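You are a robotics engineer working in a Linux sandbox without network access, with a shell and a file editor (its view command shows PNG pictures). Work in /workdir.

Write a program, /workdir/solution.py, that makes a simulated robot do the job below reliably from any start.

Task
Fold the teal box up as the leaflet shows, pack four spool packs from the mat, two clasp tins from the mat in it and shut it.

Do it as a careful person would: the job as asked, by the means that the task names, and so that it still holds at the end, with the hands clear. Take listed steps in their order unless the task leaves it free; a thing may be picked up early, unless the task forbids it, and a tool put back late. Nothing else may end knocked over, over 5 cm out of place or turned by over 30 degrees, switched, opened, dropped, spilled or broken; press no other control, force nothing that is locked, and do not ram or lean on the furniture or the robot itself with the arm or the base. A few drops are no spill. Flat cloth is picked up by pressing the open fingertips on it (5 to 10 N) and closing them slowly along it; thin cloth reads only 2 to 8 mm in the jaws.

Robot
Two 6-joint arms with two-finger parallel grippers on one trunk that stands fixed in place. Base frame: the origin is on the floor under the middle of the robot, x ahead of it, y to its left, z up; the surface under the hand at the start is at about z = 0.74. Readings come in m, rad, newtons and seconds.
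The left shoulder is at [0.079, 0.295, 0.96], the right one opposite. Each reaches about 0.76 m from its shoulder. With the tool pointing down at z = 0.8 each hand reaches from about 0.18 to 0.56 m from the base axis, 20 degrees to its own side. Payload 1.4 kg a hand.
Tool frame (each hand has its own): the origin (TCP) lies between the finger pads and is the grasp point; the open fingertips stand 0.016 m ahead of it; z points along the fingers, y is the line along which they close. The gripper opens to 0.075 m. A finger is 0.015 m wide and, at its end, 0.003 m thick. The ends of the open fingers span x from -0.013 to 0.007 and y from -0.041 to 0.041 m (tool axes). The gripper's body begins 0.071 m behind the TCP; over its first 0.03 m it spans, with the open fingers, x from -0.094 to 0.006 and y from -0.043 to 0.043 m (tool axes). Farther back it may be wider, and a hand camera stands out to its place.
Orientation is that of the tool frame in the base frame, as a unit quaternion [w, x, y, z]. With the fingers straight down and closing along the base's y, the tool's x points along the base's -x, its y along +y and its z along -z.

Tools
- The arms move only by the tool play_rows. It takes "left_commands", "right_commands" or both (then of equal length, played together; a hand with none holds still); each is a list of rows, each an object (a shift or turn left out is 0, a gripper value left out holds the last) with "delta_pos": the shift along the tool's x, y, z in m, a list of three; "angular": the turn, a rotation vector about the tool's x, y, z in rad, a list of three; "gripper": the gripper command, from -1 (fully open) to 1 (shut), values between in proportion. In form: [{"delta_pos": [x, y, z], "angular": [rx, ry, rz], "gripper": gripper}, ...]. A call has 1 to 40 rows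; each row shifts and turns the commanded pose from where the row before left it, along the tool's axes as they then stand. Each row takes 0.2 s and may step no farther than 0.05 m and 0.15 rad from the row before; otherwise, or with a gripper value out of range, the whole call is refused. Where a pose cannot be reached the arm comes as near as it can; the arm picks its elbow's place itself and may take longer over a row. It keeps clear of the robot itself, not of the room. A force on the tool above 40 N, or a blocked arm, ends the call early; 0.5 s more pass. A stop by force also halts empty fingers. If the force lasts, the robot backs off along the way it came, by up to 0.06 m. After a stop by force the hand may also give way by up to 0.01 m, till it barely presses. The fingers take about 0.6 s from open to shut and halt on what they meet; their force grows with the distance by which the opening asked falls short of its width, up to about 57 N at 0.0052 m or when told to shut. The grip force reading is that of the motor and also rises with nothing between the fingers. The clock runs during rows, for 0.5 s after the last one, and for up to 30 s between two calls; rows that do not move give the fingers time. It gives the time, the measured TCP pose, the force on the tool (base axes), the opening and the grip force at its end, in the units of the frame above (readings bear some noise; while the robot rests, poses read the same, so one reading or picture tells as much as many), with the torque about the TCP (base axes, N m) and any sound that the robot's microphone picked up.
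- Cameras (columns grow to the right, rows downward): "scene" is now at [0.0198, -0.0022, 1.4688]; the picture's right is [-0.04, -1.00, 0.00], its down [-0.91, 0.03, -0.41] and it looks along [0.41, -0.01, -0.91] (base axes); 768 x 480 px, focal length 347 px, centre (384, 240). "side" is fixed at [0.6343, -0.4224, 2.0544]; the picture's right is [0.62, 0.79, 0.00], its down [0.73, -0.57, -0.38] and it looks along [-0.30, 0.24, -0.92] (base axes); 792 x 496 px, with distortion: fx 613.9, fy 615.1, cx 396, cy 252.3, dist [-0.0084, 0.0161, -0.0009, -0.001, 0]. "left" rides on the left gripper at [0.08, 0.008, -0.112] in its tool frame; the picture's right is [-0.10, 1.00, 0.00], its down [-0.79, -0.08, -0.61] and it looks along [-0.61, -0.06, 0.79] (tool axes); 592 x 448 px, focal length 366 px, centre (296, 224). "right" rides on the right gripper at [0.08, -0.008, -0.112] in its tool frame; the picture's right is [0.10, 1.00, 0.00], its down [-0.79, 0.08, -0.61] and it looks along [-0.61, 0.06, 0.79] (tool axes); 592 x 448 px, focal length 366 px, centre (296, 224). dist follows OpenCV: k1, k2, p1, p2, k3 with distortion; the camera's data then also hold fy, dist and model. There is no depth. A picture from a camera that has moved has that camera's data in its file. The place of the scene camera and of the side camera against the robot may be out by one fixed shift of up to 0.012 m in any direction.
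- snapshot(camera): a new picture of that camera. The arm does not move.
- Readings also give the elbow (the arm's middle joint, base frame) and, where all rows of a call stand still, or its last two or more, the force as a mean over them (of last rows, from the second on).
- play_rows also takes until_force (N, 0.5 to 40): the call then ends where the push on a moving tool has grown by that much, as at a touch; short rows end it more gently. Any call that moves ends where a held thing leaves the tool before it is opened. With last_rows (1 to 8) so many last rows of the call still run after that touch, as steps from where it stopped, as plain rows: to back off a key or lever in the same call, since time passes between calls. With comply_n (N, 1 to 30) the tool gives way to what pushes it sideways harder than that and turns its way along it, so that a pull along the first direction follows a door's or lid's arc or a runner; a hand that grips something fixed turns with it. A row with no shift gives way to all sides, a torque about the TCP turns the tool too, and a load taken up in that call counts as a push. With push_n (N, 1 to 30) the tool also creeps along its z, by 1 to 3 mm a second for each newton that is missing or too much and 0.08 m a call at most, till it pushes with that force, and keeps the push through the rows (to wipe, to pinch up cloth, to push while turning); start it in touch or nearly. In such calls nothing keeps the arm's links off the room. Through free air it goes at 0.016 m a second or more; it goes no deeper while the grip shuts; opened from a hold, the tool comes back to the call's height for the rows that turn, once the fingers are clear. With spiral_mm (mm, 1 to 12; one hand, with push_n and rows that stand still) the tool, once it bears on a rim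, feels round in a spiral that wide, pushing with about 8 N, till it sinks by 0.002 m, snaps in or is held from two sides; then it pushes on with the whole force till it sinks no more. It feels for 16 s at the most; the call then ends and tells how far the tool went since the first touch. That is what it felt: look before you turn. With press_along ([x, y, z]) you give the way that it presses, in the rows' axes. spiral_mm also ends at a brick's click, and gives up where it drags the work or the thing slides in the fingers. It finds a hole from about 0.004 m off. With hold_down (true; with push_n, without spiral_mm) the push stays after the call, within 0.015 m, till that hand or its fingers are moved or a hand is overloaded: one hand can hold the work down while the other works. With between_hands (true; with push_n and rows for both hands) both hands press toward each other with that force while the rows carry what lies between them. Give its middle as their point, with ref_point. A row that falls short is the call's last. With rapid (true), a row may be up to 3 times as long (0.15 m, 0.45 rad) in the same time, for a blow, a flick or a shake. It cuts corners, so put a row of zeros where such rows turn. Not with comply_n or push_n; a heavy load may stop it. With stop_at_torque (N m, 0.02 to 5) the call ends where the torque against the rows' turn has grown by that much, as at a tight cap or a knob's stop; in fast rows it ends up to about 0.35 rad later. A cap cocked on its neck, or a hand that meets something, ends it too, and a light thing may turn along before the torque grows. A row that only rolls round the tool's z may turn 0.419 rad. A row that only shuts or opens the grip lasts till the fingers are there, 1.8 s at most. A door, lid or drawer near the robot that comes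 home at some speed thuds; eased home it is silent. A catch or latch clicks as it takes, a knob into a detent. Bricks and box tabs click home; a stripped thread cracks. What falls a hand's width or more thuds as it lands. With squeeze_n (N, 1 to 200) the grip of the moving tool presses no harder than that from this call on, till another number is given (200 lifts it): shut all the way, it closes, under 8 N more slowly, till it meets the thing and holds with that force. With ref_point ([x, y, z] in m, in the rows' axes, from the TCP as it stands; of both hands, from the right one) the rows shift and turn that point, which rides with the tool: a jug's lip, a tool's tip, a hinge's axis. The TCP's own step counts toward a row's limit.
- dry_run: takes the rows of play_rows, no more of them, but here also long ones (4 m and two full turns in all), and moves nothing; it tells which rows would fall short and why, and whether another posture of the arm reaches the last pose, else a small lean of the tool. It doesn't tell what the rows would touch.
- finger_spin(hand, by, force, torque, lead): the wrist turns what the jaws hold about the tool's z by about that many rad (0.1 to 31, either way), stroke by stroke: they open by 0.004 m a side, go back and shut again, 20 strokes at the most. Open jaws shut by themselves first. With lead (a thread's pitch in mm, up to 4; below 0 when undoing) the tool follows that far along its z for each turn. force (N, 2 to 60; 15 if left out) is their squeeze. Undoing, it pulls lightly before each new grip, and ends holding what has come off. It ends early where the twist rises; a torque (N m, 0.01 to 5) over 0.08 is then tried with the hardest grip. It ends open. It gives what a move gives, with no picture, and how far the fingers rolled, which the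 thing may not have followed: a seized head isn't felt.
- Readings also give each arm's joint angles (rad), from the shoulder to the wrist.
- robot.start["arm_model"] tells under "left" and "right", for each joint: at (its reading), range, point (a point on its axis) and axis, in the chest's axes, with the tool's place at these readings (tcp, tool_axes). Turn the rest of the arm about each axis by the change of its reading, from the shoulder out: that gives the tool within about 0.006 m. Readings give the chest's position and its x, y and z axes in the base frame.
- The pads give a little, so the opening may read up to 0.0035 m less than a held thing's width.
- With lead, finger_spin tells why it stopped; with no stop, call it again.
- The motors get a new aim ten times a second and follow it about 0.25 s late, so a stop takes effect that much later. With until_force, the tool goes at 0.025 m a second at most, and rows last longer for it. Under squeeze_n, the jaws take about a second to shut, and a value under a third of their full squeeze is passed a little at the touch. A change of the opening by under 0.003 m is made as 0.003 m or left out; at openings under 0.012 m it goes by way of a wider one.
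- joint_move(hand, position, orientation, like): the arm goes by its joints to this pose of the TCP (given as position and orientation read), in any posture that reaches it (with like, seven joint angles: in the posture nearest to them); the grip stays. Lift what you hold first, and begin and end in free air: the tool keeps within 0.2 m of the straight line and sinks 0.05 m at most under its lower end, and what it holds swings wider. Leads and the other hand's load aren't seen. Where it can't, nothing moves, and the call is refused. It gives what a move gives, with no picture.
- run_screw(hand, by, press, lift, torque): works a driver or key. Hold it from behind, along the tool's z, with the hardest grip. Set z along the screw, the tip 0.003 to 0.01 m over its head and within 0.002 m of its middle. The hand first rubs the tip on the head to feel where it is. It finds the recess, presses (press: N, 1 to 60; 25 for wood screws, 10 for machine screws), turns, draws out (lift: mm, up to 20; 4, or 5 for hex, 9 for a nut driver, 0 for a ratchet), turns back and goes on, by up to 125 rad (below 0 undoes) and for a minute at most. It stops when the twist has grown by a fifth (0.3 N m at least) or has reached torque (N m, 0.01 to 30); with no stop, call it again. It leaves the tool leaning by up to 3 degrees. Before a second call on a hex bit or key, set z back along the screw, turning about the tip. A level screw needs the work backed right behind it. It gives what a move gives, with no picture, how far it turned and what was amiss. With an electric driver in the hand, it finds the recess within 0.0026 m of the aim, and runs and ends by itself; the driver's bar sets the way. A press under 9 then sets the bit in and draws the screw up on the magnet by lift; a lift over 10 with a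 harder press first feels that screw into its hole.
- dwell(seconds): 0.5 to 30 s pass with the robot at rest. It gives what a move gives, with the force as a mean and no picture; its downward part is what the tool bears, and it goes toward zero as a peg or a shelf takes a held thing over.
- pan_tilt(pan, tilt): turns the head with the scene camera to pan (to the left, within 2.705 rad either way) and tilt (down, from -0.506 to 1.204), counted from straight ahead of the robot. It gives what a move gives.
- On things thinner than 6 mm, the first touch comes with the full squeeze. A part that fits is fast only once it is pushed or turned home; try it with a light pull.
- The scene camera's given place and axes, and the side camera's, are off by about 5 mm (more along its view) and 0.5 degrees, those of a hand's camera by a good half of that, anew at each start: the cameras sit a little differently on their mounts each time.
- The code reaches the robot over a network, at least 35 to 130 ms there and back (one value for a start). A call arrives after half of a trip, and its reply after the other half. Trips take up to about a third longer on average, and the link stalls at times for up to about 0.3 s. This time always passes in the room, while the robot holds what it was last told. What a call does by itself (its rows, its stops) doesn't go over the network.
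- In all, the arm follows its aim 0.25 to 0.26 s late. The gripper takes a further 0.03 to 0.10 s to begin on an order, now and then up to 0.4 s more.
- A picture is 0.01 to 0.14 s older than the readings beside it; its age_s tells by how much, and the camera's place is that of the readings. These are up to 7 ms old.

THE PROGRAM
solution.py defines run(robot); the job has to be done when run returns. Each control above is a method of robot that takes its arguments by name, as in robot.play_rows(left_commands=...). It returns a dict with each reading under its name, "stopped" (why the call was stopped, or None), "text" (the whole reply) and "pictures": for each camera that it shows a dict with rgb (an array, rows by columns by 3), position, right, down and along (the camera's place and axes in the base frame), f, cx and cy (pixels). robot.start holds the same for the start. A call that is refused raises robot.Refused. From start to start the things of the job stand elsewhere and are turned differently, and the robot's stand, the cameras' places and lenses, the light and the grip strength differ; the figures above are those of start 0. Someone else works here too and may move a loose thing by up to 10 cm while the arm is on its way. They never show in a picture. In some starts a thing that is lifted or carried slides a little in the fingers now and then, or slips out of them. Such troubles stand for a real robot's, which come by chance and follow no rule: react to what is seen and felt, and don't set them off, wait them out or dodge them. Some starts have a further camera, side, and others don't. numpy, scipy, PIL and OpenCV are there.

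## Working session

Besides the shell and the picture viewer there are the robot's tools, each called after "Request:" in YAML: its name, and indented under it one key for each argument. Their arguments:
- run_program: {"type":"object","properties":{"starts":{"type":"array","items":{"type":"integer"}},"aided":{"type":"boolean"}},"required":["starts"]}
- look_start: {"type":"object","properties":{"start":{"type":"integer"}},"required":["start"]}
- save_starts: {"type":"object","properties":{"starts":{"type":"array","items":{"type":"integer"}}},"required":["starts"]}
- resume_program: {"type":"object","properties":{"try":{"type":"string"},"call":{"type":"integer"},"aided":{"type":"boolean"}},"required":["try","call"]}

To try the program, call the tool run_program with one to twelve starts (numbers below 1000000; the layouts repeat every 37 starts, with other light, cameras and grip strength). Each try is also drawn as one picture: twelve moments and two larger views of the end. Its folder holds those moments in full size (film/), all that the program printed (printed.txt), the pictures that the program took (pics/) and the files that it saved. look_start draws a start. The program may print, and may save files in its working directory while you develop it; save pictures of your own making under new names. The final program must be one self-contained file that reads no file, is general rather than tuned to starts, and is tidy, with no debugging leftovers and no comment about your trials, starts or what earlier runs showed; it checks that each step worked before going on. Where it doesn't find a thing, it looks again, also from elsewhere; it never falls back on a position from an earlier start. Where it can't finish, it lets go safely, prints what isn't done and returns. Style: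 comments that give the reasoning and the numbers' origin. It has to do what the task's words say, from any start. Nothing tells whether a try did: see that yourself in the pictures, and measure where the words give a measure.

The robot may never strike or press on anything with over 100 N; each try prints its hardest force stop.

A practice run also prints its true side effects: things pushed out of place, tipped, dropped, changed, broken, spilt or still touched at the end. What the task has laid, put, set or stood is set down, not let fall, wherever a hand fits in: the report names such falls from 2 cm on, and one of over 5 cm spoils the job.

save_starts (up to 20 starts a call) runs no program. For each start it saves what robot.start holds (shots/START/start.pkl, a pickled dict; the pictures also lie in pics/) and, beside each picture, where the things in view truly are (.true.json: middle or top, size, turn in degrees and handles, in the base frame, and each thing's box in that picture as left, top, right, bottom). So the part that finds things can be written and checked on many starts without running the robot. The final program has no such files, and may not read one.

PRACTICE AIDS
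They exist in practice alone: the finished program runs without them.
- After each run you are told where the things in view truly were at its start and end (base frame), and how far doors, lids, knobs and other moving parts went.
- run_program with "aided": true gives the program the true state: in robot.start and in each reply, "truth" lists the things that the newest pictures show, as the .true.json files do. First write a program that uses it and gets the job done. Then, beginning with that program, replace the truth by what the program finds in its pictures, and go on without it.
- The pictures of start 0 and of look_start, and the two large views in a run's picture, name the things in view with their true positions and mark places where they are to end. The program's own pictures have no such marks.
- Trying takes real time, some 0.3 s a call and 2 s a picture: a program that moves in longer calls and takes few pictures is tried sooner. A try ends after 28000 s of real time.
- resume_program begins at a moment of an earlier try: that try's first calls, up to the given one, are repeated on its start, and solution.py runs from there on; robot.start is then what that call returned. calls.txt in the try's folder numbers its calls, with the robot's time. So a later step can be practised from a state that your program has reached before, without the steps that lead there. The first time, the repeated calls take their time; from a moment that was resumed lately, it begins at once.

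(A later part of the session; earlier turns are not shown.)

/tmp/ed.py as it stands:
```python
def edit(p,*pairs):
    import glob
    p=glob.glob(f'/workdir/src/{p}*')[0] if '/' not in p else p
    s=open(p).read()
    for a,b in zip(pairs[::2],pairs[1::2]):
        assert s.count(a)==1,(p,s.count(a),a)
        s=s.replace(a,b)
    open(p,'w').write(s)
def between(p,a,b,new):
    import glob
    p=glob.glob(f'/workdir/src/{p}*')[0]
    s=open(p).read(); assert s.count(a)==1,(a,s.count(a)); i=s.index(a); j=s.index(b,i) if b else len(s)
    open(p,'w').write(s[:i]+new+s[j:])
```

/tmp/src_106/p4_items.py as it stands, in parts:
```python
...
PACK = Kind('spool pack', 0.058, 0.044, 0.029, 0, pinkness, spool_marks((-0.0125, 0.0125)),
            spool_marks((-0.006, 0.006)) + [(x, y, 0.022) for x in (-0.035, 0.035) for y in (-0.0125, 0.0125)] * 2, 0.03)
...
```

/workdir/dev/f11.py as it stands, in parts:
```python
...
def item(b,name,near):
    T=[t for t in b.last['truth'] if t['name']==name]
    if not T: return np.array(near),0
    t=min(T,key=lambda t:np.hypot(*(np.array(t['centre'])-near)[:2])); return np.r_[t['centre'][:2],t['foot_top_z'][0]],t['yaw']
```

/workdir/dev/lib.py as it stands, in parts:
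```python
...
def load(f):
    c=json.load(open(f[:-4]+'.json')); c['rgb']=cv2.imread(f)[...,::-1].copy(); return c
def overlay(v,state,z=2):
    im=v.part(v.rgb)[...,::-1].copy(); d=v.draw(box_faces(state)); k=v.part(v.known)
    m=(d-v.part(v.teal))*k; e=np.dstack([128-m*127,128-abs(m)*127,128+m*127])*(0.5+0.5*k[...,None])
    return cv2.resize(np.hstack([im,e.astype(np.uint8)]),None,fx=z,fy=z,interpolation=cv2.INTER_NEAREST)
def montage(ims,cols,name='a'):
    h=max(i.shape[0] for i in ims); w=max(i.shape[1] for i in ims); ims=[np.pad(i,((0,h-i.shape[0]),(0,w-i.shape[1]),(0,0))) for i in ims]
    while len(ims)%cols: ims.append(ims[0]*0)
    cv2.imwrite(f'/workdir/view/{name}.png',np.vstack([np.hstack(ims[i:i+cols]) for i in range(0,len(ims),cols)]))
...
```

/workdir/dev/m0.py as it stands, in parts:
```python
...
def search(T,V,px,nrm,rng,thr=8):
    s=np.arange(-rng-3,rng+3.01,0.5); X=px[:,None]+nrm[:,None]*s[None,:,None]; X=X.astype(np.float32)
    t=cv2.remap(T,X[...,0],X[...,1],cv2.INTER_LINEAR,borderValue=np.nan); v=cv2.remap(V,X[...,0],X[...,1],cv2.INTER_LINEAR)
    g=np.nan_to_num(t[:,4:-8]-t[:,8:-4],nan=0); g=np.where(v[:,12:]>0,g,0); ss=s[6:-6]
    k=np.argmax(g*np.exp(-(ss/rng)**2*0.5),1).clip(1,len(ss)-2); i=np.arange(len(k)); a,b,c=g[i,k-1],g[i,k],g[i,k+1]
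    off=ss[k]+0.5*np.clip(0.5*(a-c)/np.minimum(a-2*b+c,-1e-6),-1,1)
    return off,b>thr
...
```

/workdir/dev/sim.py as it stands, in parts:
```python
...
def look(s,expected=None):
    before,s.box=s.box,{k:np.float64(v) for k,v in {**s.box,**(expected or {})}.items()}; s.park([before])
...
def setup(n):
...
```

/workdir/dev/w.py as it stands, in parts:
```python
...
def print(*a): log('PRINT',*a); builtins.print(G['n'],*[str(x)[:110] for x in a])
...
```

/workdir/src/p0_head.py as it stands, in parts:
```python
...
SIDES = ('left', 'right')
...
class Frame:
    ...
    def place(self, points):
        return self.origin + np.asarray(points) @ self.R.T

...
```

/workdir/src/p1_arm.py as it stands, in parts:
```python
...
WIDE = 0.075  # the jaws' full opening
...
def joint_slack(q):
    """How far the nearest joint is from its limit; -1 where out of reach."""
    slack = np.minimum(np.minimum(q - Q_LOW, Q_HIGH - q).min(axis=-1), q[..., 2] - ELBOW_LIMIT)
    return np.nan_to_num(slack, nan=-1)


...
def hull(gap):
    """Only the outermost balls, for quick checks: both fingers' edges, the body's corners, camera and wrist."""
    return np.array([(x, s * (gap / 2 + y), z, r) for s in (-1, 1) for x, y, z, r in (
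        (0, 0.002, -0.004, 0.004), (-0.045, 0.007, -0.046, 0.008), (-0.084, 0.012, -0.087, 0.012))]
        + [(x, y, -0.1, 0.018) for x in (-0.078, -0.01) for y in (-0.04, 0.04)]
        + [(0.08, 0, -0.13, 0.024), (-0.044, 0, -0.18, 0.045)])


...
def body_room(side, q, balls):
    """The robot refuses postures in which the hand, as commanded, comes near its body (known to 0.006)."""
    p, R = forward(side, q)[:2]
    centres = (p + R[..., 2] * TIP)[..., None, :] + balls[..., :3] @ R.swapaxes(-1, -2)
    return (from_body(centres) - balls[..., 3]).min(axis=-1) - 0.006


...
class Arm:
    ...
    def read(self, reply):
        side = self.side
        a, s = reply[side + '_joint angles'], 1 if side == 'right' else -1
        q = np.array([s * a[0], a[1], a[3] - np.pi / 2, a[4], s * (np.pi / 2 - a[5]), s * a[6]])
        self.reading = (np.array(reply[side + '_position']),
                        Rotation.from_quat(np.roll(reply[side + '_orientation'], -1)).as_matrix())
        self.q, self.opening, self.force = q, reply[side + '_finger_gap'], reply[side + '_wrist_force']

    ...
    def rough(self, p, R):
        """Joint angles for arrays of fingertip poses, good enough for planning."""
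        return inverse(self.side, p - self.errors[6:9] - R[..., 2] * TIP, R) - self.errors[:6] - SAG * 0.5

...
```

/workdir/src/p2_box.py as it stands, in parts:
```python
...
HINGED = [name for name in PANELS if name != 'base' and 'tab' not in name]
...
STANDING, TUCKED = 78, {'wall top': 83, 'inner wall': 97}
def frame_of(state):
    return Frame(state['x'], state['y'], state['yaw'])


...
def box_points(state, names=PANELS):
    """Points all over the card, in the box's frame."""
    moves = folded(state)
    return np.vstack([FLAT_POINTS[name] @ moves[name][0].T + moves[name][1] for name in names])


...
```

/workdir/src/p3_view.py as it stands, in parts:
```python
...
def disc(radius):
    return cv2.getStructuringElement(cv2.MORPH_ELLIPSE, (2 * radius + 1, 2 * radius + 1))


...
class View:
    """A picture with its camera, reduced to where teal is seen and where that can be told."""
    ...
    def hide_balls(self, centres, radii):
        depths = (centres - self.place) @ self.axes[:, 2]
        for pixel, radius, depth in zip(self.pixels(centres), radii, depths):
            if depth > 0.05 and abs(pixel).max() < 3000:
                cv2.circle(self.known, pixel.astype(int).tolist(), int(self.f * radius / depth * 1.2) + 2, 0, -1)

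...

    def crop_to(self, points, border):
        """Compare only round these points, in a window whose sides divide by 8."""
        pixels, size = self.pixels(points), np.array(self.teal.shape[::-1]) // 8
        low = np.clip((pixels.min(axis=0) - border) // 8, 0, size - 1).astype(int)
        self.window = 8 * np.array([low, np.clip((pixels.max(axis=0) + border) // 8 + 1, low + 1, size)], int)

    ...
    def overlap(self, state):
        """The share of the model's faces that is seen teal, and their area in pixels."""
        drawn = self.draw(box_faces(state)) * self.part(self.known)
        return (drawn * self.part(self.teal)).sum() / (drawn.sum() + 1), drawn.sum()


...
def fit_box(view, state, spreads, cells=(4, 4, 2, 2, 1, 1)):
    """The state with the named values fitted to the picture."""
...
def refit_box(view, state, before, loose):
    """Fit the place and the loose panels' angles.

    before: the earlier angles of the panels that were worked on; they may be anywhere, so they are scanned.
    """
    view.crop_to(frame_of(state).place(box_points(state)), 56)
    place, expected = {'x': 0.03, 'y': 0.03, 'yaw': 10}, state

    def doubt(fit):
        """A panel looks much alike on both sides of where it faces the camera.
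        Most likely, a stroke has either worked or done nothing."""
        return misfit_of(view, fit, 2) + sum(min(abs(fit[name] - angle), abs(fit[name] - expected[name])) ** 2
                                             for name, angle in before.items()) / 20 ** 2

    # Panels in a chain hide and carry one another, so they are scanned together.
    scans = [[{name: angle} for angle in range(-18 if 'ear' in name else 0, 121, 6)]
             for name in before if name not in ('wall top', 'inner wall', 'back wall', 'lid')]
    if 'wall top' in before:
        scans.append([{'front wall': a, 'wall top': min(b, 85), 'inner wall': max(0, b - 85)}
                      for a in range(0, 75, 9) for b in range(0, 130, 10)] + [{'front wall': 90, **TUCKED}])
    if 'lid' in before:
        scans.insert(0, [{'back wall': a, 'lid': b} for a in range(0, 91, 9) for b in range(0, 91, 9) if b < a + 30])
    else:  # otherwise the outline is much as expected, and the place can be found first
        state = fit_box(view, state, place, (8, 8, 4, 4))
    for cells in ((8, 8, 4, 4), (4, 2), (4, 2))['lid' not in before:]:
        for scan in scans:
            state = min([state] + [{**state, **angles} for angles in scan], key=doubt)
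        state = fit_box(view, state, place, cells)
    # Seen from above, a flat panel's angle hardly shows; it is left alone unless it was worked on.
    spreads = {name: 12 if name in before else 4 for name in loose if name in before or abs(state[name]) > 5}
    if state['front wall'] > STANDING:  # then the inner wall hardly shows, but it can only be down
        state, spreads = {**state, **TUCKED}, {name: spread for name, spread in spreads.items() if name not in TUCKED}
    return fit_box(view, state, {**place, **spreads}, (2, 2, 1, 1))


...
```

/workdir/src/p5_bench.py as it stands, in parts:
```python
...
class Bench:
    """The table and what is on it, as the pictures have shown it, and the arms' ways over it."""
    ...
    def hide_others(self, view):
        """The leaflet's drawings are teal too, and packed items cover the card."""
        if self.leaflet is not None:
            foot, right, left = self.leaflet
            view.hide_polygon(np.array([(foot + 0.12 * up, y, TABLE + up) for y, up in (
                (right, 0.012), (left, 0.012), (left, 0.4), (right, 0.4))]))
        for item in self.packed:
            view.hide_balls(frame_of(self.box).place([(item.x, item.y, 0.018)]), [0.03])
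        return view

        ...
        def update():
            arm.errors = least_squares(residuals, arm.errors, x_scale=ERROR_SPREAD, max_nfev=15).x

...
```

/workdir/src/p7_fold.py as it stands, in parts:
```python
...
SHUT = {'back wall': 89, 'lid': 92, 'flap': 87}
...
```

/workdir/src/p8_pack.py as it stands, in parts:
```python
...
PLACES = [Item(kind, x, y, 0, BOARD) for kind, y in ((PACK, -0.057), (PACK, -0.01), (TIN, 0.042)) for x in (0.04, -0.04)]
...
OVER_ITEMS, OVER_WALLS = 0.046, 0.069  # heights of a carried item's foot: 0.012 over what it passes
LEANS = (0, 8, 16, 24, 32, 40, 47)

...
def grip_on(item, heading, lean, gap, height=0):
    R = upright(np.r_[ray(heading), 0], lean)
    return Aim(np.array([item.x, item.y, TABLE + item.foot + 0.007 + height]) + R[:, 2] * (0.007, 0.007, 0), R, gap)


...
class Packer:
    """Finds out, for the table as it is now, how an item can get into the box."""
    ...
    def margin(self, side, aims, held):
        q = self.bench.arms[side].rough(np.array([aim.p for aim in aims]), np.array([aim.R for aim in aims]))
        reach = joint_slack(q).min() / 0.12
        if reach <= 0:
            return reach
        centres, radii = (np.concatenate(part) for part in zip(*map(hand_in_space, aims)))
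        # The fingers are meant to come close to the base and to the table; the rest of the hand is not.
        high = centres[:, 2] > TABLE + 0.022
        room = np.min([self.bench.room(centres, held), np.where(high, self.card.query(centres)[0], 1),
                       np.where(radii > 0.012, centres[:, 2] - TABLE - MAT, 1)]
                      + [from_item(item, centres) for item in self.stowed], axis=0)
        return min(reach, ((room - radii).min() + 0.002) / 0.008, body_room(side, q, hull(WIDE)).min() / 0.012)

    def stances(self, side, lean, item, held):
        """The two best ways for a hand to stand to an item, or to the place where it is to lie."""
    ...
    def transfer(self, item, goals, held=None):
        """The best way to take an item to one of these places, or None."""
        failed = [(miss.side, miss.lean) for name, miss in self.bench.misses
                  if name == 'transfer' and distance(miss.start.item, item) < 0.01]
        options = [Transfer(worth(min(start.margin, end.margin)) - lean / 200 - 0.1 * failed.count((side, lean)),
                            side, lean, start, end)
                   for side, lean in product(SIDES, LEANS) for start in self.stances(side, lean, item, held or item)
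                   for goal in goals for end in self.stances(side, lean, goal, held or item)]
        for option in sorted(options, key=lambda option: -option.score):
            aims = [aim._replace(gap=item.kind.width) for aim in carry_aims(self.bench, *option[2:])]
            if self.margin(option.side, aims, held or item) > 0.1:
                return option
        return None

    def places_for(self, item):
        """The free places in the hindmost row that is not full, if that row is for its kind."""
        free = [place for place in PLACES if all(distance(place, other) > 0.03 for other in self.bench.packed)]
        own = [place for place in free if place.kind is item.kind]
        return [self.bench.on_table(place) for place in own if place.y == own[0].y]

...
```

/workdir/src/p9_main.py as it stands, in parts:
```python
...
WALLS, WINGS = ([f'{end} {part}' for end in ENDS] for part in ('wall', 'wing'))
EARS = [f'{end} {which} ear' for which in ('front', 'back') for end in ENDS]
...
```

View /workdir/view/a.png

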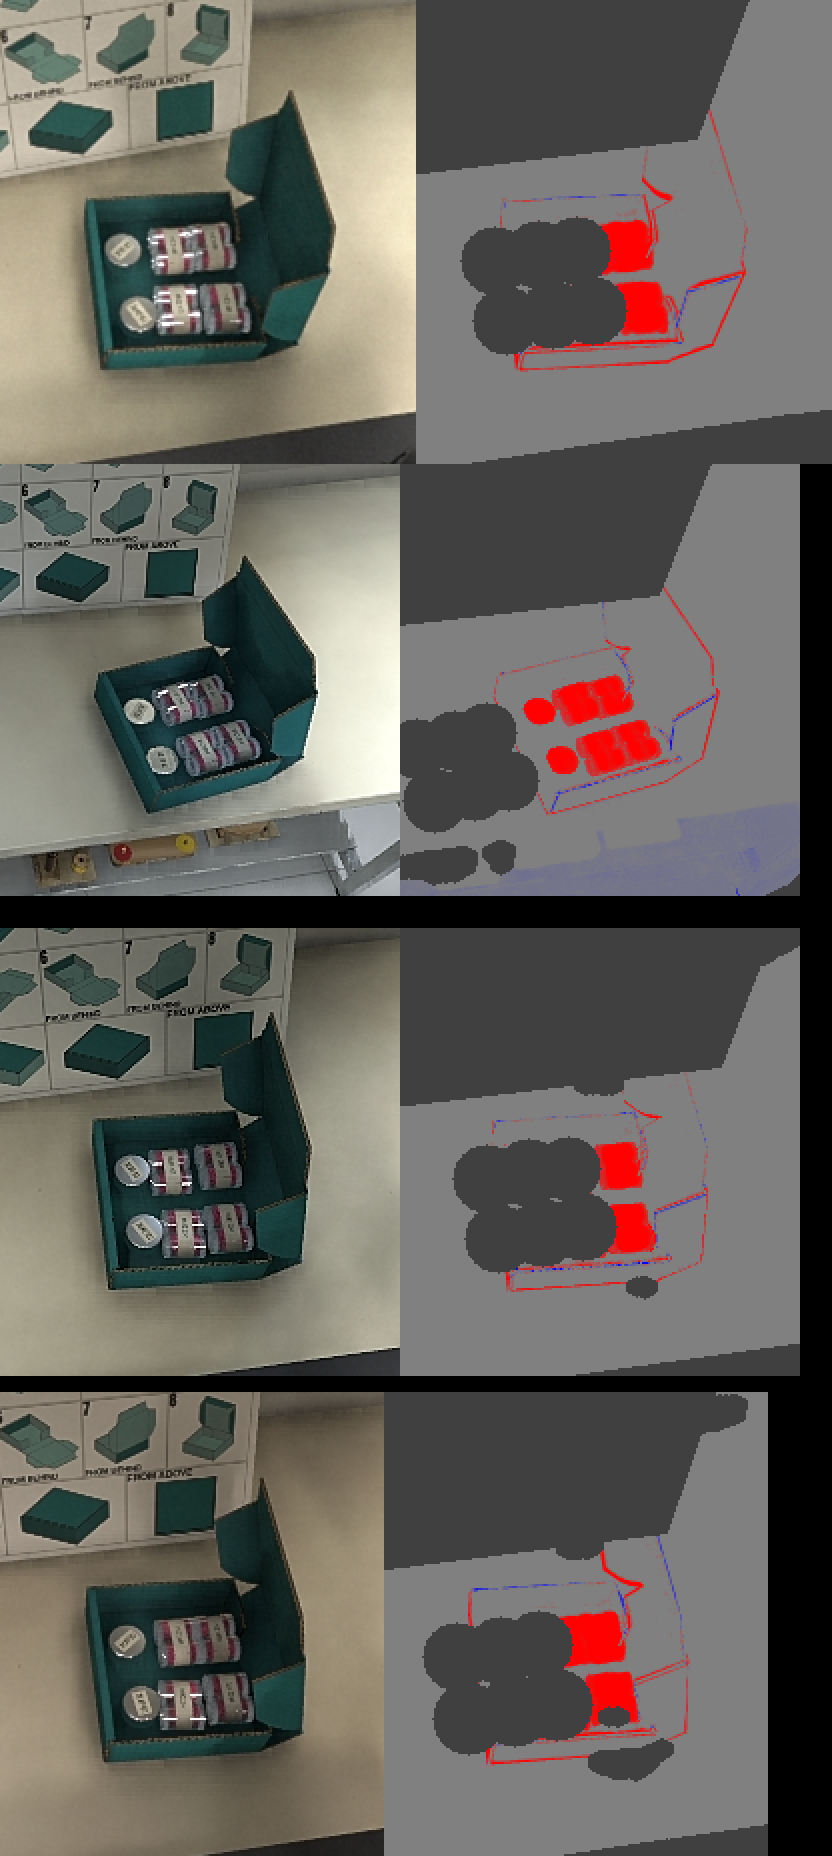

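```bash
cd /workdir && python3 - <<'E'
exec(open('/tmp/ed.py').read())
edit('p3','''    def crop_to(self, points, border):
''','''    def hide_holes(self):
        """All that has teal round it; the card's cut edges are bridged."""
        card = cv2.morphologyEx((self.teal > 0.5).astype(np.uint8), cv2.MORPH_CLOSE, disc(2))
        outlines = cv2.findContours(card, cv2.RETR_EXTERNAL, cv2.CHAIN_APPROX_SIMPLE)[0]
        holes = cv2.drawContours(card.copy(), outlines, -1, 1, cv2.FILLED) - card
        self.known[cv2.dilate(holes, disc(3)) > 0] = 0

    def crop_to(self, points, border):
''')
edit('p5','''        for item in self.packed:
            view.hide_balls(frame_of(self.box).place([(item.x, item.y, 0.018)]), [0.03])
''','''        if self.packed:
            view.hide_holes()
''')
E
cat > /tmp/t5.py <<'E'
exec(open('/workdir/dev/lib.py').read()); import re,types
cv2.setNumThreads(1)
def view_of(L,run,n):
    rgb=cv2.imdecode(L['png'],1); v=View({'rgb':rgb,'f':L['f'],'cx':L['centre'][0]+0.5,'cy':L['centre'][1]+0.5,'position':L['place'],'right':L['axes'][:,0],'down':L['axes'][:,1],'along':L['axes'][:,2]})
    st=pickle.load(open(f'/workdir/runs/{run}/state{n}.pkl','rb'))
    return Bench.hide_others(types.SimpleNamespace(leaflet=st[0]['leaflet'],packed=st[3][1]),v)
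if __name__=='__main__':
  FIX={**dict.fromkeys([n for n in HINGED if 'ear' in n or n in('near wall','far wall','front wall')],89.5),**TUCKED,'near wing':89,'far wing':89}
  loose=['back wall','lid','flap']
  for run in sys.argv[1:]:
    prev=None; k=0
    for n in sorted(int(re.search(r'look(\d+)',f)[1]) for f in glob.glob(f'/workdir/runs/{run}/look*.pkl')):
        est,T,off,L=pickle.load(open(f'/workdir/runs/{run}/look{n}.pkl','rb'))
        ex=L['expected'] or {}
        if 'lid' in ex and 'x' in T and k<4:
            k+=1
            before={**L['before'],**FIX} if prev is None or k==2 else prev
            before={**before,**FIX}
            if ex['lid']>50: ex=SHUT
            v=view_of(L,run,n); t=time.time(); s=refit_box(v,{**before,**ex},{k:before[k] for k in ex if k in loose},loose); prev=s
            f=lambda s:' '.join('%.0f'%s.get(k,-99) for k in loose)
            print(run,n,'true',f(T),'wings %.0f %.0f'%(T['near wing'],T['far wing']),'| old',f(est),'| new',f(s),'dxy %.0f %.0f %.1f'%tuple((s[k]-T[k]-off[k])*m for k,m in(('x',1e3),('y',1e3),('yaw',1))),'ov %.2f %d'%v.overlap(s),'%.1fs'%(time.time()-t))
E
python3 /tmp/t5.py $(cd runs; ls -d 106_*)
```

```text
106_start0 814 true 34 -0 61 wings 88 91 | old 32 0 62 | new 32 0 63 dxy 2 -0 0.7 ov 0.96 15086 2.0s
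106_start0 968 true 48 51 1 wings 88 88 | old 21 78 -7 | new 57 37 27 dxy 1 -1 0.0 ov 0.91 6336 1.8s
106_start0 1012 true 41 51 -6 wings 89 88 | old 28 67 -11 | new 81 39 21 dxy 3 -76 -0.8 ov 0.79 4437 1.6s
106_start0 1047 true 41 51 -6 wings 88 86 | old 75 11 5 | new 75 30 32 dxy 4 -49 -5.3 ov 0.83 3789 1.8s
106_start13 626 true 34 -0 59 wings 90 91 | old 30 4 59 | new 31 2 62 dxy 0 -0 0.3 ov 0.98 11483 1.8s
106_start13 785 true 52 57 0 wings 90 91 | old 103 62 102 | new 47 33 60 dxy -2 20 7.9 ov 0.81 4268 1.7s
106_start40 799 true 35 -0 61 wings 89 90 | old 32 1 63 | new 32 2 62 dxy -0 -1 -0.2 ov 0.98 15498 2.0s
106_start40 989 true 52 54 -6 wings 89 89 | old 22 84 -13 | new 60 41 18 dxy 1 -1 -1.1 ov 0.95 5114 1.8s
106_start40 1032 true 52 54 -6 wings 87 86 | old 71 32 0 | new 78 101 34 dxy 2 -14 1.3 ov 0.94 4160 2.0s
106_start40 1067 true 52 54 -6 wings 88 86 | old 83 14 15 | new 76 106 11 dxy 5 -16 1.0 ov 0.93 4391 2.0s
106_start41 717 true 36 -0 56 wings 90 83 | old 28 6 57 | new 40 -3 58 dxy -1 -1 -0.2 ov 0.96 18180 2.1s
106_start41 937 true 44 20 -4 wings 90 80 | old 14 48 16 | new 46 16 11 dxy 0 0 -0.9 ov 0.97 10076 1.8s
106_start41 972 true 44 20 -5 wings 90 79 | old 19 43 7 | new 50 12 -0 dxy -0 -1 -1.1 ov 0.96 10133 1.8s
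106_start41 1015 true 44 20 -5 wings 90 78 | old 16 45 0 | new 47 15 -6 dxy 1 -1 -1.3 ov 0.97 9550 1.6s
106_start57 735 true 36 -0 55 wings 88 84 | old 33 2 57 | new 37 -3 57 dxy -1 -1 -0.2 ov 0.97 15271 1.9s
106_start57 933 true 44 20 -3 wings 88 81 | old 15 51 -17 | new 52 9 1 dxy -0 -1 -1.3 ov 0.97 10411 1.9s
106_start57 968 true 74 20 -3 wings 88 79 | old 16 43 15 | new 49 12 -1 dxy 1 -1 -1.2 ov 0.97 9872 1.9s
106_start57 1003 true 74 19 -3 wings 88 78 | old 15 43 -0 | new 45 16 -3 dxy 2 -1 -0.1 ov 0.97 9774 1.8s
106_start68 740 true 36 -0 54 wings 89 85 | old 28 6 51 | new 33 3 53 dxy 0 -2 0.2 ov 0.98 16641 2.2s
106_start68 1116 true 52 55 -1 wings 89 88 | old -4 106 4 | new 51 50 15 dxy 2 11 -4.5 ov 0.84 5415 1.8s
106_start68 1151 true 52 55 -6 wings 89 88 | old 66 39 71 | new 76 30 -4 dxy 3 -9 2.3 ov 0.93 4544 1.9s
106_start68 1186 true 52 55 -6 wings 88 87 | old 80 23 40 | new 74 104 17 dxy 5 -16 -0.2 ov 0.94 4113 1.9s
```

```bash
cd /workdir && cat > /tmp/t6.py <<'E'
exec(open('/tmp/t5.py').read().split("if __name__")[0])
ims=[]
for run,n in (('106_start0',1012),('106_start13',785),('106_start40',1032),('106_start68',1151)):
    est,T,off,L=pickle.load(open(f'/workdir/runs/{run}/look{n}.pkl','rb'))
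    s={**est,**{k:T[k]+off.get(k,0) for k in T if k in est}}
    v=view_of(L,run,n); v.crop_to(frame_of(s).place(box_points(s)),30); ims.append(overlay(v,s,2)); print(fmt({k:s[k] for k in('x','y','yaw')}),fmt({k:L['before'][k] for k in('x','y','yaw')}),T.get('tilt'),v.overlap(s))
montage(ims,2)
E
python3 /tmp/t6.py
```

```text
x=380.5 y=-78.7 ya=-1.6 x=381.5 y=-156.1 ya=7.2 0 (np.float32(0.9181589), np.float32(6006.545))
x=446.6 y=-317.9 ya=8.1 x=414.8 y=-140.5 ya=7.6 0 (np.float32(0.94728875), np.float32(5105.0))
x=357.4 y=-65.8 ya=-0.4 x=351.2 y=-128.7 ya=-3.5 0 (np.float32(0.9202893), np.float32(4868.102))
x=402.8 y=-119.3 ya=7.9 x=393.4 y=-193.7 ya=-6.8 0 (np.float32(0.9244577), np.float32(4938.9844))
```

View /workdir/view/a.png

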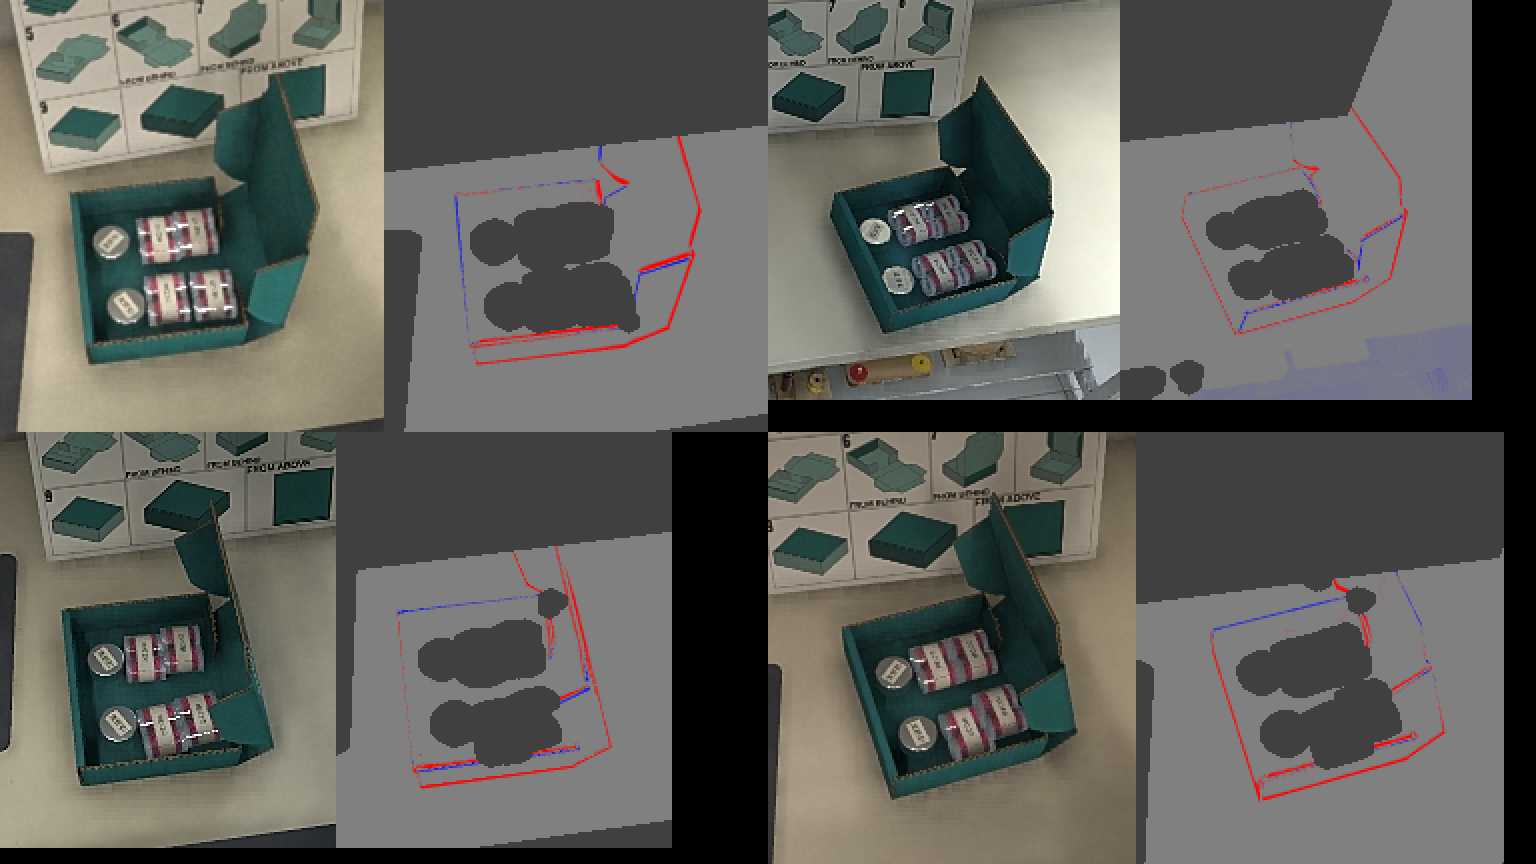

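```bash
cd /workdir && python3 - <<'E'
exec(open('/tmp/ed.py').read())
edit('p3','''    def hide_holes(self):
        """All that has teal round it; the card's cut edges are bridged."""
''','''    def fill_holes(self):
        """Count all as teal that has teal round it; the card's cut edges are bridged."""
''','''        self.known[cv2.dilate(holes, disc(3)) > 0] = 0
''','''        self.teal[cv2.dilate(holes, disc(2)) > 0] = 1
''','''        scans.insert(0, [{'back wall': a, 'lid': b} for a in range(0, 91, 9) for b in range(0, 91, 9) if b < a + 30])
    else:  # otherwise the outline is much as expected, and the place can be found first
        state = fit_box(view, state, place, (8, 8, 4, 4))
    for cells in ((8, 8, 4, 4), (4, 2), (4, 2))['lid' not in before:]:
        for scan in scans:
            state = min([state] + [{**state, **angles} for angles in scan], key=doubt)
        state = fit_box(view, state, place, cells)
''','''        scans.insert(0, [{'back wall': a, 'lid': b} for a in range(0, 91, 9) for b in range(0, 91, 9) if b < a + 30])
        # The lid changes the whole outline, so the place is sought with it in several positions.
        guesses += [{**state, 'back wall': a, 'lid': b} for a, b in ((0, 0), (35, 0), (45, 20), (50, 52), (70, 65))]
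    state = min((fit_box(view, guess, place, (8, 8, 8, 4, 4)) for guess in guesses), key=doubt)
    for _ in range(2):
        for scan in scans:
            state = min([state] + [{**state, **angles} for angles in scan], key=doubt)
        state = fit_box(view, state, place, (4, 2))
''',"place, expected = {'x': 0.03, 'y': 0.03, 'yaw': 10}, state","place, expected, guesses = {'x': 0.03, 'y': 0.03, 'yaw': 10}, state, [state]")
edit('p5','view.hide_holes()','view.fill_holes()')
E
python3 /tmp/t5.py $(cd runs; ls -d 106_*)
```

```text
106_start0 814 true 34 -0 61 wings 88 91 | old 32 0 62 | new 31 2 61 dxy 2 -0 0.8 ov 0.96 15110 2.3s
106_start0 968 true 48 51 1 wings 88 88 | old 21 78 -7 | new 50 50 1 dxy 1 -1 0.3 ov 0.95 10305 1.8s
106_start0 1012 true 41 51 -6 wings 89 88 | old 28 67 -11 | new 71 20 2 dxy 1 -16 4.8 ov 0.94 9220 1.9s
106_start0 1047 true 41 51 -6 wings 88 86 | old 75 11 5 | new 48 43 -3 dxy 2 1 0.7 ov 0.96 8750 2.0s
106_start13 626 true 34 -0 59 wings 90 91 | old 30 4 59 | new 30 2 61 dxy 0 -0 0.3 ov 0.98 11490 2.2s
106_start13 785 true 52 57 0 wings 90 91 | old 103 62 102 | new 73 14 81 dxy 1 5 3.3 ov 0.94 6542 2.0s
106_start40 799 true 35 -0 61 wings 89 90 | old 32 1 63 | new 32 1 63 dxy -0 -1 -0.0 ov 0.98 15484 2.1s
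106_start40 989 true 52 54 -6 wings 89 89 | old 22 84 -13 | new 56 46 100 dxy 1 -1 -0.5 ov 0.97 8847 1.7s
106_start40 1032 true 52 54 -6 wings 87 86 | old 71 32 0 | new 60 45 35 dxy 2 -1 0.4 ov 0.96 8236 1.6s
106_start40 1067 true 52 54 -6 wings 88 86 | old 83 14 15 | new 53 51 -1 dxy 3 0 -0.0 ov 0.97 8120 2.0s
106_start41 717 true 36 -0 56 wings 90 83 | old 28 6 57 | new 42 -7 58 dxy -1 -1 -0.3 ov 0.96 18166 2.1s
106_start41 937 true 44 20 -4 wings 90 80 | old 14 48 16 | new 48 14 15 dxy 0 0 -0.9 ov 0.97 13717 1.7s
106_start41 972 true 44 20 -5 wings 90 79 | old 19 43 7 | new 33 33 -9 dxy 1 0 0.4 ov 0.97 13915 1.8s
106_start41 1015 true 44 20 -5 wings 90 78 | old 16 45 0 | new 42 22 -12 dxy 1 -0 -0.7 ov 0.98 13393 1.9s
106_start57 735 true 36 -0 55 wings 88 84 | old 33 2 57 | new 37 -3 57 dxy -1 -1 -0.2 ov 0.97 15260 2.0s
106_start57 933 true 44 20 -3 wings 88 81 | old 15 51 -17 | new 44 19 -3 dxy 1 -0 -0.6 ov 0.98 14240 1.7s
106_start57 968 true 74 20 -3 wings 88 79 | old 16 43 15 | new 47 15 -1 dxy 2 -0 -0.8 ov 0.98 13636 1.7s
106_start57 1003 true 74 19 -3 wings 88 78 | old 15 43 -0 | new 33 30 -11 dxy 3 -0 1.8 ov 0.97 13540 2.0s
106_start68 740 true 36 -0 54 wings 89 85 | old 28 6 51 | new 31 4 52 dxy 0 -2 0.4 ov 0.98 16618 2.3s
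106_start68 1116 true 52 55 -1 wings 89 88 | old -4 106 4 | new 56 50 12 dxy 1 -2 -1.0 ov 0.96 8835 1.9s
106_start68 1151 true 52 55 -6 wings 89 88 | old 66 39 71 | new 53 55 -7 dxy 2 -1 0.0 ov 0.97 8590 1.9s
106_start68 1186 true 52 55 -6 wings 88 87 | old 80 23 40 | new 51 56 37 dxy 2 -0 -0.5 ov 0.97 7949 1.9s
```

```bash
cd /workdir && python3 - <<'E'
exec(open('/tmp/ed.py').read())
edit('p3','''        guesses += [{**state, 'back wall': a, 'lid': b} for a, b in ((0, 0), (35, 0), (45, 20), (50, 52), (70, 65))]
    state = min((fit_box(view, guess, place, (8, 8, 8, 4, 4)) for guess in guesses), key=doubt)
''','''        guesses += [{**state, 'back wall': a, 'lid': b, 'flap': 30} for a, b in ((0, 0), (40, 10), (50, 52), (70, 65))]
    state = min((fit_box(view, guess, place, (8, 8, 8, 4, 4)) for guess in guesses), key=doubt)
''','''        state = fit_box(view, state, place, (4, 2))
''','''        state = fit_box(view, state, {**place, **{name: 12 for name in ('back wall', 'lid') if name in before}}, (4, 2))
''')
E
python3 /tmp/t5.py $(cd runs; ls -d 106_*); cat /tmp/w/simA.txt /tmp/w/simB.txt
```

```text
106_start0 814 true 34 -0 61 wings 88 91 | old 32 0 62 | new 32 1 62 dxy 2 -0 0.7 ov 0.96 15100 2.1s
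106_start0 968 true 48 51 1 wings 88 88 | old 21 78 -7 | new 52 47 3 dxy 1 -2 0.2 ov 0.95 10295 1.9s
106_start0 1012 true 41 51 -6 wings 89 88 | old 28 67 -11 | new 29 77 71 dxy 10 -24 -19.8 ov 0.90 8917 1.8s
106_start0 1047 true 41 51 -6 wings 88 86 | old 75 11 5 | new 48 41 93 dxy 2 2 0.5 ov 0.95 8772 1.7s
106_start13 626 true 34 -0 59 wings 90 91 | old 30 4 59 | new 29 3 60 dxy 0 -0 0.5 ov 0.98 11486 2.0s
106_start13 785 true 52 57 0 wings 90 91 | old 103 62 102 | new 82 13 87 dxy 1 -1 0.1 ov 0.97 6398 1.8s
106_start40 799 true 35 -0 61 wings 89 90 | old 32 1 63 | new 30 3 61 dxy -0 -1 -0.0 ov 0.98 15496 2.2s
106_start40 989 true 52 54 -6 wings 89 89 | old 22 84 -13 | new 58 44 96 dxy 1 -1 -0.6 ov 0.97 8848 1.9s
106_start40 1032 true 52 54 -6 wings 87 86 | old 71 32 0 | new 57 46 45 dxy 2 -0 0.4 ov 0.95 8342 1.9s
106_start40 1067 true 52 54 -6 wings 88 86 | old 83 14 15 | new 54 51 -1 dxy 3 -0 -0.0 ov 0.97 8087 2.3s
106_start41 717 true 36 -0 56 wings 90 83 | old 28 6 57 | new 40 -5 59 dxy -1 -1 0.0 ov 0.96 18121 2.6s
106_start41 937 true 44 20 -4 wings 90 80 | old 14 48 16 | new 43 20 10 dxy 0 0 -0.6 ov 0.97 13717 2.2s
106_start41 972 true 44 20 -5 wings 90 79 | old 19 43 7 | new 41 24 -0 dxy 0 0 -0.4 ov 0.97 13910 2.1s
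106_start41 1015 true 44 20 -5 wings 90 78 | old 16 45 0 | new 41 22 -12 dxy 1 -0 -0.7 ov 0.98 13389 1.9s
106_start57 735 true 36 -0 55 wings 88 84 | old 33 2 57 | new 39 -6 58 dxy -1 -1 -0.2 ov 0.97 15270 2.0s
106_start57 933 true 44 20 -3 wings 88 81 | old 15 51 -17 | new 49 13 -1 dxy 0 -0 -1.1 ov 0.98 14227 2.0s
106_start57 968 true 74 20 -3 wings 88 79 | old 16 43 15 | new 45 18 -5 dxy 2 -0 -0.8 ov 0.98 13639 1.9s
106_start57 1003 true 74 19 -3 wings 88 78 | old 15 43 -0 | new 43 19 -4 dxy 2 -1 0.0 ov 0.98 13519 1.7s
106_start68 740 true 36 -0 54 wings 89 85 | old 28 6 51 | new 34 -1 53 dxy 0 -2 0.4 ov 0.98 16632 2.2s
106_start68 1116 true 52 55 -1 wings 89 88 | old -4 106 4 | new 57 48 74 dxy 1 -2 -0.9 ov 0.96 8920 2.0s
106_start68 1151 true 52 55 -6 wings 89 88 | old 66 39 71 | new 56 50 73 dxy 2 -1 -0.4 ov 0.96 8580 1.7s
106_start68 1186 true 52 55 -6 wings 88 87 | old 80 23 40 | new 53 54 37 dxy 2 -0 -0.5 ov 0.97 7946 1.7s
0 FAIL only 5 of the 6 items are packed edge 0.183 steps,slides,relays [24, 21, 1] worst (0.62, 'near wall') bad 0 rows 6055 cpu 58
2 ok edge 0.278 steps,slides,relays [25, 9, 2] worst (0.91, 'far front ear') bad 0 rows 5734 cpu 51
4 ok edge 0.235 steps,slides,relays [25, 9, 1] worst (0.57, 'near wall') bad 0 rows 5542 cpu 42
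1 ok edge 0.280 steps,slides,relays [25, 11, 0] worst (0.86, 'far front ear') bad 0 rows 5778 cpu 44
3 ok edge 0.199 steps,slides,relays [25, 7, 2] worst (0.83, 'near front ear') bad 0 rows 5619 cpu 38
5 ok edge 0.238 steps,slides,relays [25, 10, 1] worst (0.92, 'near wall') bad 0 rows 5691 cpu 48
7 ok edge 0.279 steps,slides,relays [25, 10, 0] worst (0.64, 'near wing') bad 0 rows 5514 cpu 37
```

```bash
cd /workdir && tail -32 /tmp/w/sim0.txt | cut -c1-170
```

```text
   near wing      m=1.20 s=0.90 r+1,-12 box(368 -190 0) arms 564 slack 0.14 free 19 plan 0.2s run 0.2s
   near wing      m=1.20 s=0.90 r+1,-12 box(368 -190 0) arms 564 slack 0.14 free 19 plan 0.2s run 0.2s
   far wing       m=1.26 s=0.70 r-1,-12 box(368 -190 0) arms 564 slack 0.14 free 16 plan 0.2s run 0.2s
   far wing       m=1.26 s=0.89 r-1,-12 box(368 -190 0) arms 564 slack 0.14 free 16 plan 0.2s run 0.2s
   far wing       m=1.45 s=1.07 r-1,0 box(368 -190 0) arms 564 slack 0.14 free 23 plan 0.3s run 0.3s
   far wing       m=3.20 s=1.15 r-1,0 box(368 -190 0) arms 564 slack 0.14 free 32 plan 0.2s run 0.2s
   carry          m=2.97 s=1.15 r+1,0 box(323 -290 16) arms 484 slack 0.14 free 30 plan 1.3s run 0.2s
   near wing      m=2.07 s=0.67 r+1,30 box(323 -290 16) arms 564 slack 0.14 free 30 plan 0.1s run 0.3s
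   flap           m=3.59 s=0.77 r+1,0 box(323 -290 16) arms 564 slack 0.14 free 38 plan 0.1s run 0.2s
   flap           m=3.56 s=0.96 r+1,0 box(323 -290 16) arms 564 slack 0.14 free 37 plan 0.1s run 0.2s
   flap           m=2.41 s=1.15 r+1,0 box(323 -290 16) arms 564 slack 0.14 free 29 plan 0.1s run 0.3s
   carry          m=3.62 s=1.15 r+1,0 box(323 -165 16) arms 436 slack 0.14 free 30 plan 3.2s run 0.2s
   back wall      m=2.30 s=1.10 r+1,22/l+1,0 box(323 -165 16) arms 67 slack 0.14 free 27 plan 0.2s run 0.5s
   spool pack right lean 16 s=0.80 m=2.07/0.88 (344 114)->(377 -209) arms 243 slack 0.14 free 27 plan 0.1s run 0.2s
   spool pack right lean 24 s=0.98 m=1.66/2.00 (257 127)->(280 -0) relay arms 226 slack 0.14 free 46 plan 0.3s run 0.2s
   spool pack right lean 0 s=1.03 m=1.35/1.19 (280 -0)->(300 -231) arms 339 slack 0.15 free 41 plan 0.2s run 0.2s
   spool pack left lean 32 s=0.87 m=2.71/1.23 (359 207)->(287 -186) arms 220 slack 0.22 free 20 plan 0.2s run 0.2s
   clasp tin left lean 16 s=1.07 m=5.37/2.29 (431 100)->(350 -114) arms 264 slack 0.15 free 56 plan 0.6s run 0.2s
   clasp tin left lean 24 s=0.87 m=7.33/0.99 (446 193)->(273 -136) arms 229 slack 0.18 free 59 plan 0.4s run 0.2s
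   carry          m=4.85 s=1.15 r+1,0 box(338 -165 0) arms 439 slack 0.14 free 25 plan 1.6s run 0.2s
   carry          m=4.31 s=1.15 r+1,0 box(338 -115 0) arms 419 slack 0.14 free 29 plan 1.2s run 0.3s
   carry          m=3.53 s=1.15 r+1,0 box(338 -65 0) arms 384 slack 0.14 free 29 plan 1.2s run 0.2s
   carry          m=2.36 s=1.15 r+1,0 box(383 -90 0) arms 393 slack 0.14 free 29 plan 1.5s run 0.2s
   carry          m=4.30 s=1.15 r-1,0 box(383 -140 0) arms 342 slack 0.14 free 28 plan 1.2s run 0.3s
   carry          m=4.30 s=1.15 r-1,0 box(383 -190 0) arms 384 slack 0.14 free 29 plan 1.2s run 0.3s
   carry          m=4.30 s=1.15 r-1,0 box(383 -240 0) arms 433 slack 0.14 free 26 plan 1.4s run 0.2s
   carry          m=3.48 s=1.15 r+1,0 box(383 -290 0) arms 528 slack 0.14 free 29 plan 1.5s run 0.1s
   carry          m=4.30 s=1.15 r+1,0 box(383 -340 0) arms 536 slack 0.14 free 29 plan 1.4s run 0.1s
   carry          m=4.30 s=1.15 r+1,0 box(383 -390 0) arms 545 slack 0.14 free 29 plan 1.4s run 0.1s
   carry          m=4.30 s=1.15 r+1,0 box(383 -440 0) arms 564 slack 0.14 free 29 plan 1.4s run 0.1s
   carry          m=1.97 s=1.15 r+1,0 box(338 -415 0) arms 564 slack 0.14 free 29 plan 1.2s run 0.2s
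   carry          m=2.51 s=1.15 r+1,0 box(338 -365 0) arms 550 slack 0.14 free 29 plan 1.3s run 0.2s
```

```bash
cd /workdir && cat > /tmp/t7.py <<'E'
exec(open('/workdir/dev/sim.py').read().split("if __name__")[0])
b=setup(0)
b.box.update({**dict.fromkeys([*WALLS,*EARS,'front wall',*WINGS],89.5),**TUCKED,'flap':60,'back wall':35,'x':0.323,'y':-0.165,'yaw':16})
print([(i.kind.name[0],round(i.x*1e3),round(i.y*1e3),round(i.yaw)) for i in b.items], b.mat[1:], b.edge)
keep=[i for i in b.items if not any(np.hypot(i.x-x,i.y-y)<0.01 for x,y in((.344,.114),(.257,.127),(.359,.207)))]
b.items=keep; b.packed=[PLACES[0],PLACES[1],PLACES[3]]
P=Packer(b); it=[i for i in keep if i.kind is PACK][0]; print(it[1:])
for side in SIDES:
  for lean in LEANS:
    print(side,lean,[('%.2f'%s.margin,round(s.heading)) for s in P.stances(side,lean,it,it)],[('%.2f'%s.margin,round(s.heading)) for g in P.places_for(it) for s in P.stances(side,lean,g,it)])
    for h in it.yaw+np.array([90,-90]):
        aims=[grip_on(it,h,lean,WIDE,z) for z in(0,0.075)]; q=b.arms[side].rough(np.array([a.p for a in aims]),np.array([a.R for a in aims]))
        if side=='left': print('     h',round(h),'slack',joint_slack(q),'body',body_room(side,q,hull(WIDE)))
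E
python3 /tmp/t7.py
```

```text
[('s', 359, 207, 79), ('s', 272, 220, 85), ('s', 257, 127, 76), ('s', 344, 114, 87), ('c', 431, 100, 81), ('c', 446, 193, 81)] (0.352, 0.16, -99.0, 0) 0.18299999999999994
(0.272, 0.22, 85.0, 0.005)
left 0 [] []
     h 175 slack [0.7   0.788] body [-0.003  0.052]
     h -5 slack [-0.745 -0.745] body [0.    0.036]
left 8 [] []
     h 175 slack [0.557 0.682] body [-0.019  0.037]
     h -5 slack [-0.787 -0.787] body [0.013 0.047]
left 16 [] []
     h 175 slack [0.417 0.554] body [-0.034  0.027]
     h -5 slack [-0.826 -0.826] body [0.026 0.056]
left 24 [] [('0.99', 106)]
     h 175 slack [0.279 0.426] body [-0.046  0.021]
     h -5 slack [-0.862 -0.862] body [0.041 0.062]
left 32 [] [('1.12', 106)]
     h 175 slack [0.144 0.298] body [-0.049  0.006]
     h -5 slack [-0.895 -0.895] body [0.056 0.066]
left 40 [] [('0.76', 106)]
     h 175 slack [0.016 0.171] body [-0.03  -0.013]
     h -5 slack [-0.926 -0.926] body [0.072 0.073]
left 47 [] [('0.97', 106)]
     h 175 slack [-0.085  0.059] body [-0.012 -0.031]
     h -5 slack [-0.951 -0.951] body [0.086 0.087]
right 0 [] [('1.19', -74), ('0.56', 106)]
right 8 [] [('1.19', -74), ('0.56', 106)]
right 16 [] [('1.19', -74), ('0.68', 106)]
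right 24 [] [('1.19', -74), ('0.99', 106)]
right 32 [] [('1.12', 106), ('1.12', -74)]
right 40 [] [('0.21', 106)]
right 47 [] []
```

```bash
cd /workdir && grep -h -A6 "^ITEM" runs/106_start0/log.txt | grep -E "ITEM|!|PRINT" | cut -c1-170; grep -h -B1 -A3 "robot's own\|own body\|itself" runs/106_*/log.txt | grep -i "PRINT" | cut -c1-200 | head; cat /tmp/w/simA.txt /tmp/w/simB.txt
```

```text
ITEM spool pack right 16 s=0.78 [ 0.338  0.121 86.     0.005] 176.0 -> [ 0.327 -0.223 -0.068  0.003] -90.0676366271234
ITEM spool pack right 16 s=0.59 [ 0.249  0.134 75.     0.005] -15.0 -> [ 0.407 -0.223  0.058  0.003] -89.94227690540883
836    ! stopped in row 12 (right hand): the held thing left the tool; the commanded pose is now the measured one None
ITEM spool pack right 0 s=1.01 [ 0.282  0.037 64.     0.   ] 154.0 -> [ 0.407 -0.224  0.026  0.003] -89.9743968334862
ITEM spool pack left 32 s=0.87 [ 0.352  0.214 79.     0.005] 169.0 -> [ 0.328 -0.177 -0.596  0.003] 89.40366156413754
ITEM spool pack left 0 s=0.38 [ 0.264  0.228 86.     0.005] 176.0 -> [ 0.28 -0.   90.    0.  ] 180
ITEM spool pack right 0 s=1.01 [ 0.28   0.001 88.     0.   ] 178.0 -> [ 0.408 -0.178 -0.459  0.003] -90.45866010850179
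ITEM clasp tin right 24 s=0.96 [ 0.424  0.107 81.     0.005] 221.0 -> [ 0.408 -0.126 -0.418  0.003] -90.41766088794616
ITEM clasp tin left 24 s=0.87 [ 0.439  0.201 83.     0.005] 143.0 -> [ 0.328 -0.125 -0.465  0.003] 89.53453992308962
0 FAIL only 5 of the 6 items are packed edge 0.183 steps,slides,relays [24, 21, 1] worst (0.62, 'near wall') bad 0 rows 6055 cpu 58
2 ok edge 0.278 steps,slides,relays [25, 9, 2] worst (0.91, 'far front ear') bad 0 rows 5734 cpu 51
4 ok edge 0.235 steps,slides,relays [25, 9, 1] worst (0.57, 'near wall') bad 0 rows 5542 cpu 42
6 ok edge 0.218 steps,slides,relays [25, 9, 3] worst (1.3, 'lid') bad 0 rows 6038 cpu 78
1 ok edge 0.280 steps,slides,relays [25, 11, 0] worst (0.86, 'far front ear') bad 0 rows 5778 cpu 44
3 ok edge 0.199 steps,slides,relays [25, 7, 2] worst (0.83, 'near front ear') bad 0 rows 5619 cpu 38
5 ok edge 0.238 steps,slides,relays [25, 10, 1] worst (0.92, 'near wall') bad 0 rows 5691 cpu 48
7 ok edge 0.279 steps,slides,relays [25, 10, 0] worst (0.64, 'near wing') bad 0 rows 5514 cpu 37
9 ok edge 0.233 steps,slides,relays [25, 8, 2] worst (0.91, 'far front ear') bad 0 rows 5653 cpu 45
```

```bash
cd /workdir && python3 - <<'E'
exec(open('/tmp/ed.py').read())
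edit('p8',"LEANS = (0, 8, 16, 24, 32, 40, 47)","LEANS = (0, 8, 16, 24, 32, 40, 47, -10, -18)",
"- lean / 200 - 0.1 * failed","- abs(lean) / 200 - 0.1 * failed",
"body_room(side, q, hull(WIDE)).min() / 0.012)","(body_room(side, q, hull(WIDE)).min() + 0.008) / 0.02)")
E
python3 /tmp/t7.py | grep -v "^right" | tail -8;  python3 dev/sim.py 0; tail -12 /tmp/w/sim0.txt | cut -c1-140
```

```text
     h 175 slack [-0.085  0.059] body [-0.012 -0.031]
     h -5 slack [-0.951 -0.951] body [0.086 0.087]
left -10 [('1.40', 175)] []
     h 175 slack [0.88  0.624] body [0.02  0.073]
     h -5 slack [-0.687 -0.687] body [-0.014  0.021]
left -18 [('2.37', 175)] []
     h 175 slack [0.754 0.494] body [0.039 0.085]
     h -5 slack [-0.638 -0.638] body [-0.024  0.007]
0 ok edge 0.183 steps,slides,relays [25, 9, 1] worst (0.62, 'near wall') bad 0 rows 5572 cpu 39
   flap           m=2.41 s=1.15 r+1,0 box(323 -290 16) arms 564 slack 0.14 free 29 plan 0.1s run 0.2s
   carry          m=3.62 s=1.15 r+1,0 box(323 -165 16) arms 436 slack 0.14 free 30 plan 2.6s run 0.2s
   back wall      m=2.30 s=1.10 r+1,22/l+1,0 box(323 -165 16) arms 67 slack 0.14 free 27 plan 0.2s run 0.4s
   spool pack right lean 16 s=0.80 m=2.07/0.88 (344 114)->(377 -209) arms 243 slack 0.14 free 27 plan 0.1s run 0.2s
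   spool pack right lean -18 s=0.81 m=1.23/0.90 (257 127)->(300 -231) arms 277 slack 0.06 free 27 plan 0.2s run 0.2s
   spool pack left lean 32 s=0.87 m=2.03/1.23 (359 207)->(287 -186) arms 218 slack 0.22 free 20 plan 0.2s run 0.2s
   spool pack left lean -10 s=1.01 m=1.40/1.79 (272 220)->(280 -0) relay arms 345 slack 0.17 free 56 plan 0.1s run 0.1s
   spool pack right lean -10 s=0.98 m=1.41/1.19 (280 -0)->(364 -164) arms 347 slack 0.15 free 38 plan 0.1s run 0.2s
   clasp tin right lean 24 s=0.96 m=2.88/1.54 (431 100)->(350 -114) arms 305 slack 0.15 free 55 plan 0.4s run 0.2s
   clasp tin left lean 24 s=0.87 m=8.14/0.99 (446 193)->(273 -136) arms 226 slack 0.19 free 59 plan 0.2s run 0.1s
   carry          m=1.97 s=1.15 r+1,0 box(383 -140 0) arms 439 slack 0.14 free 27 plan 4.0s run 0.2s
   lid            m=1.29 s=1.04 r+1,22/l-1,13 box(383 -140 0) arms 20 slack 0.14 free 38 plan 0.1s run 0.7s
```

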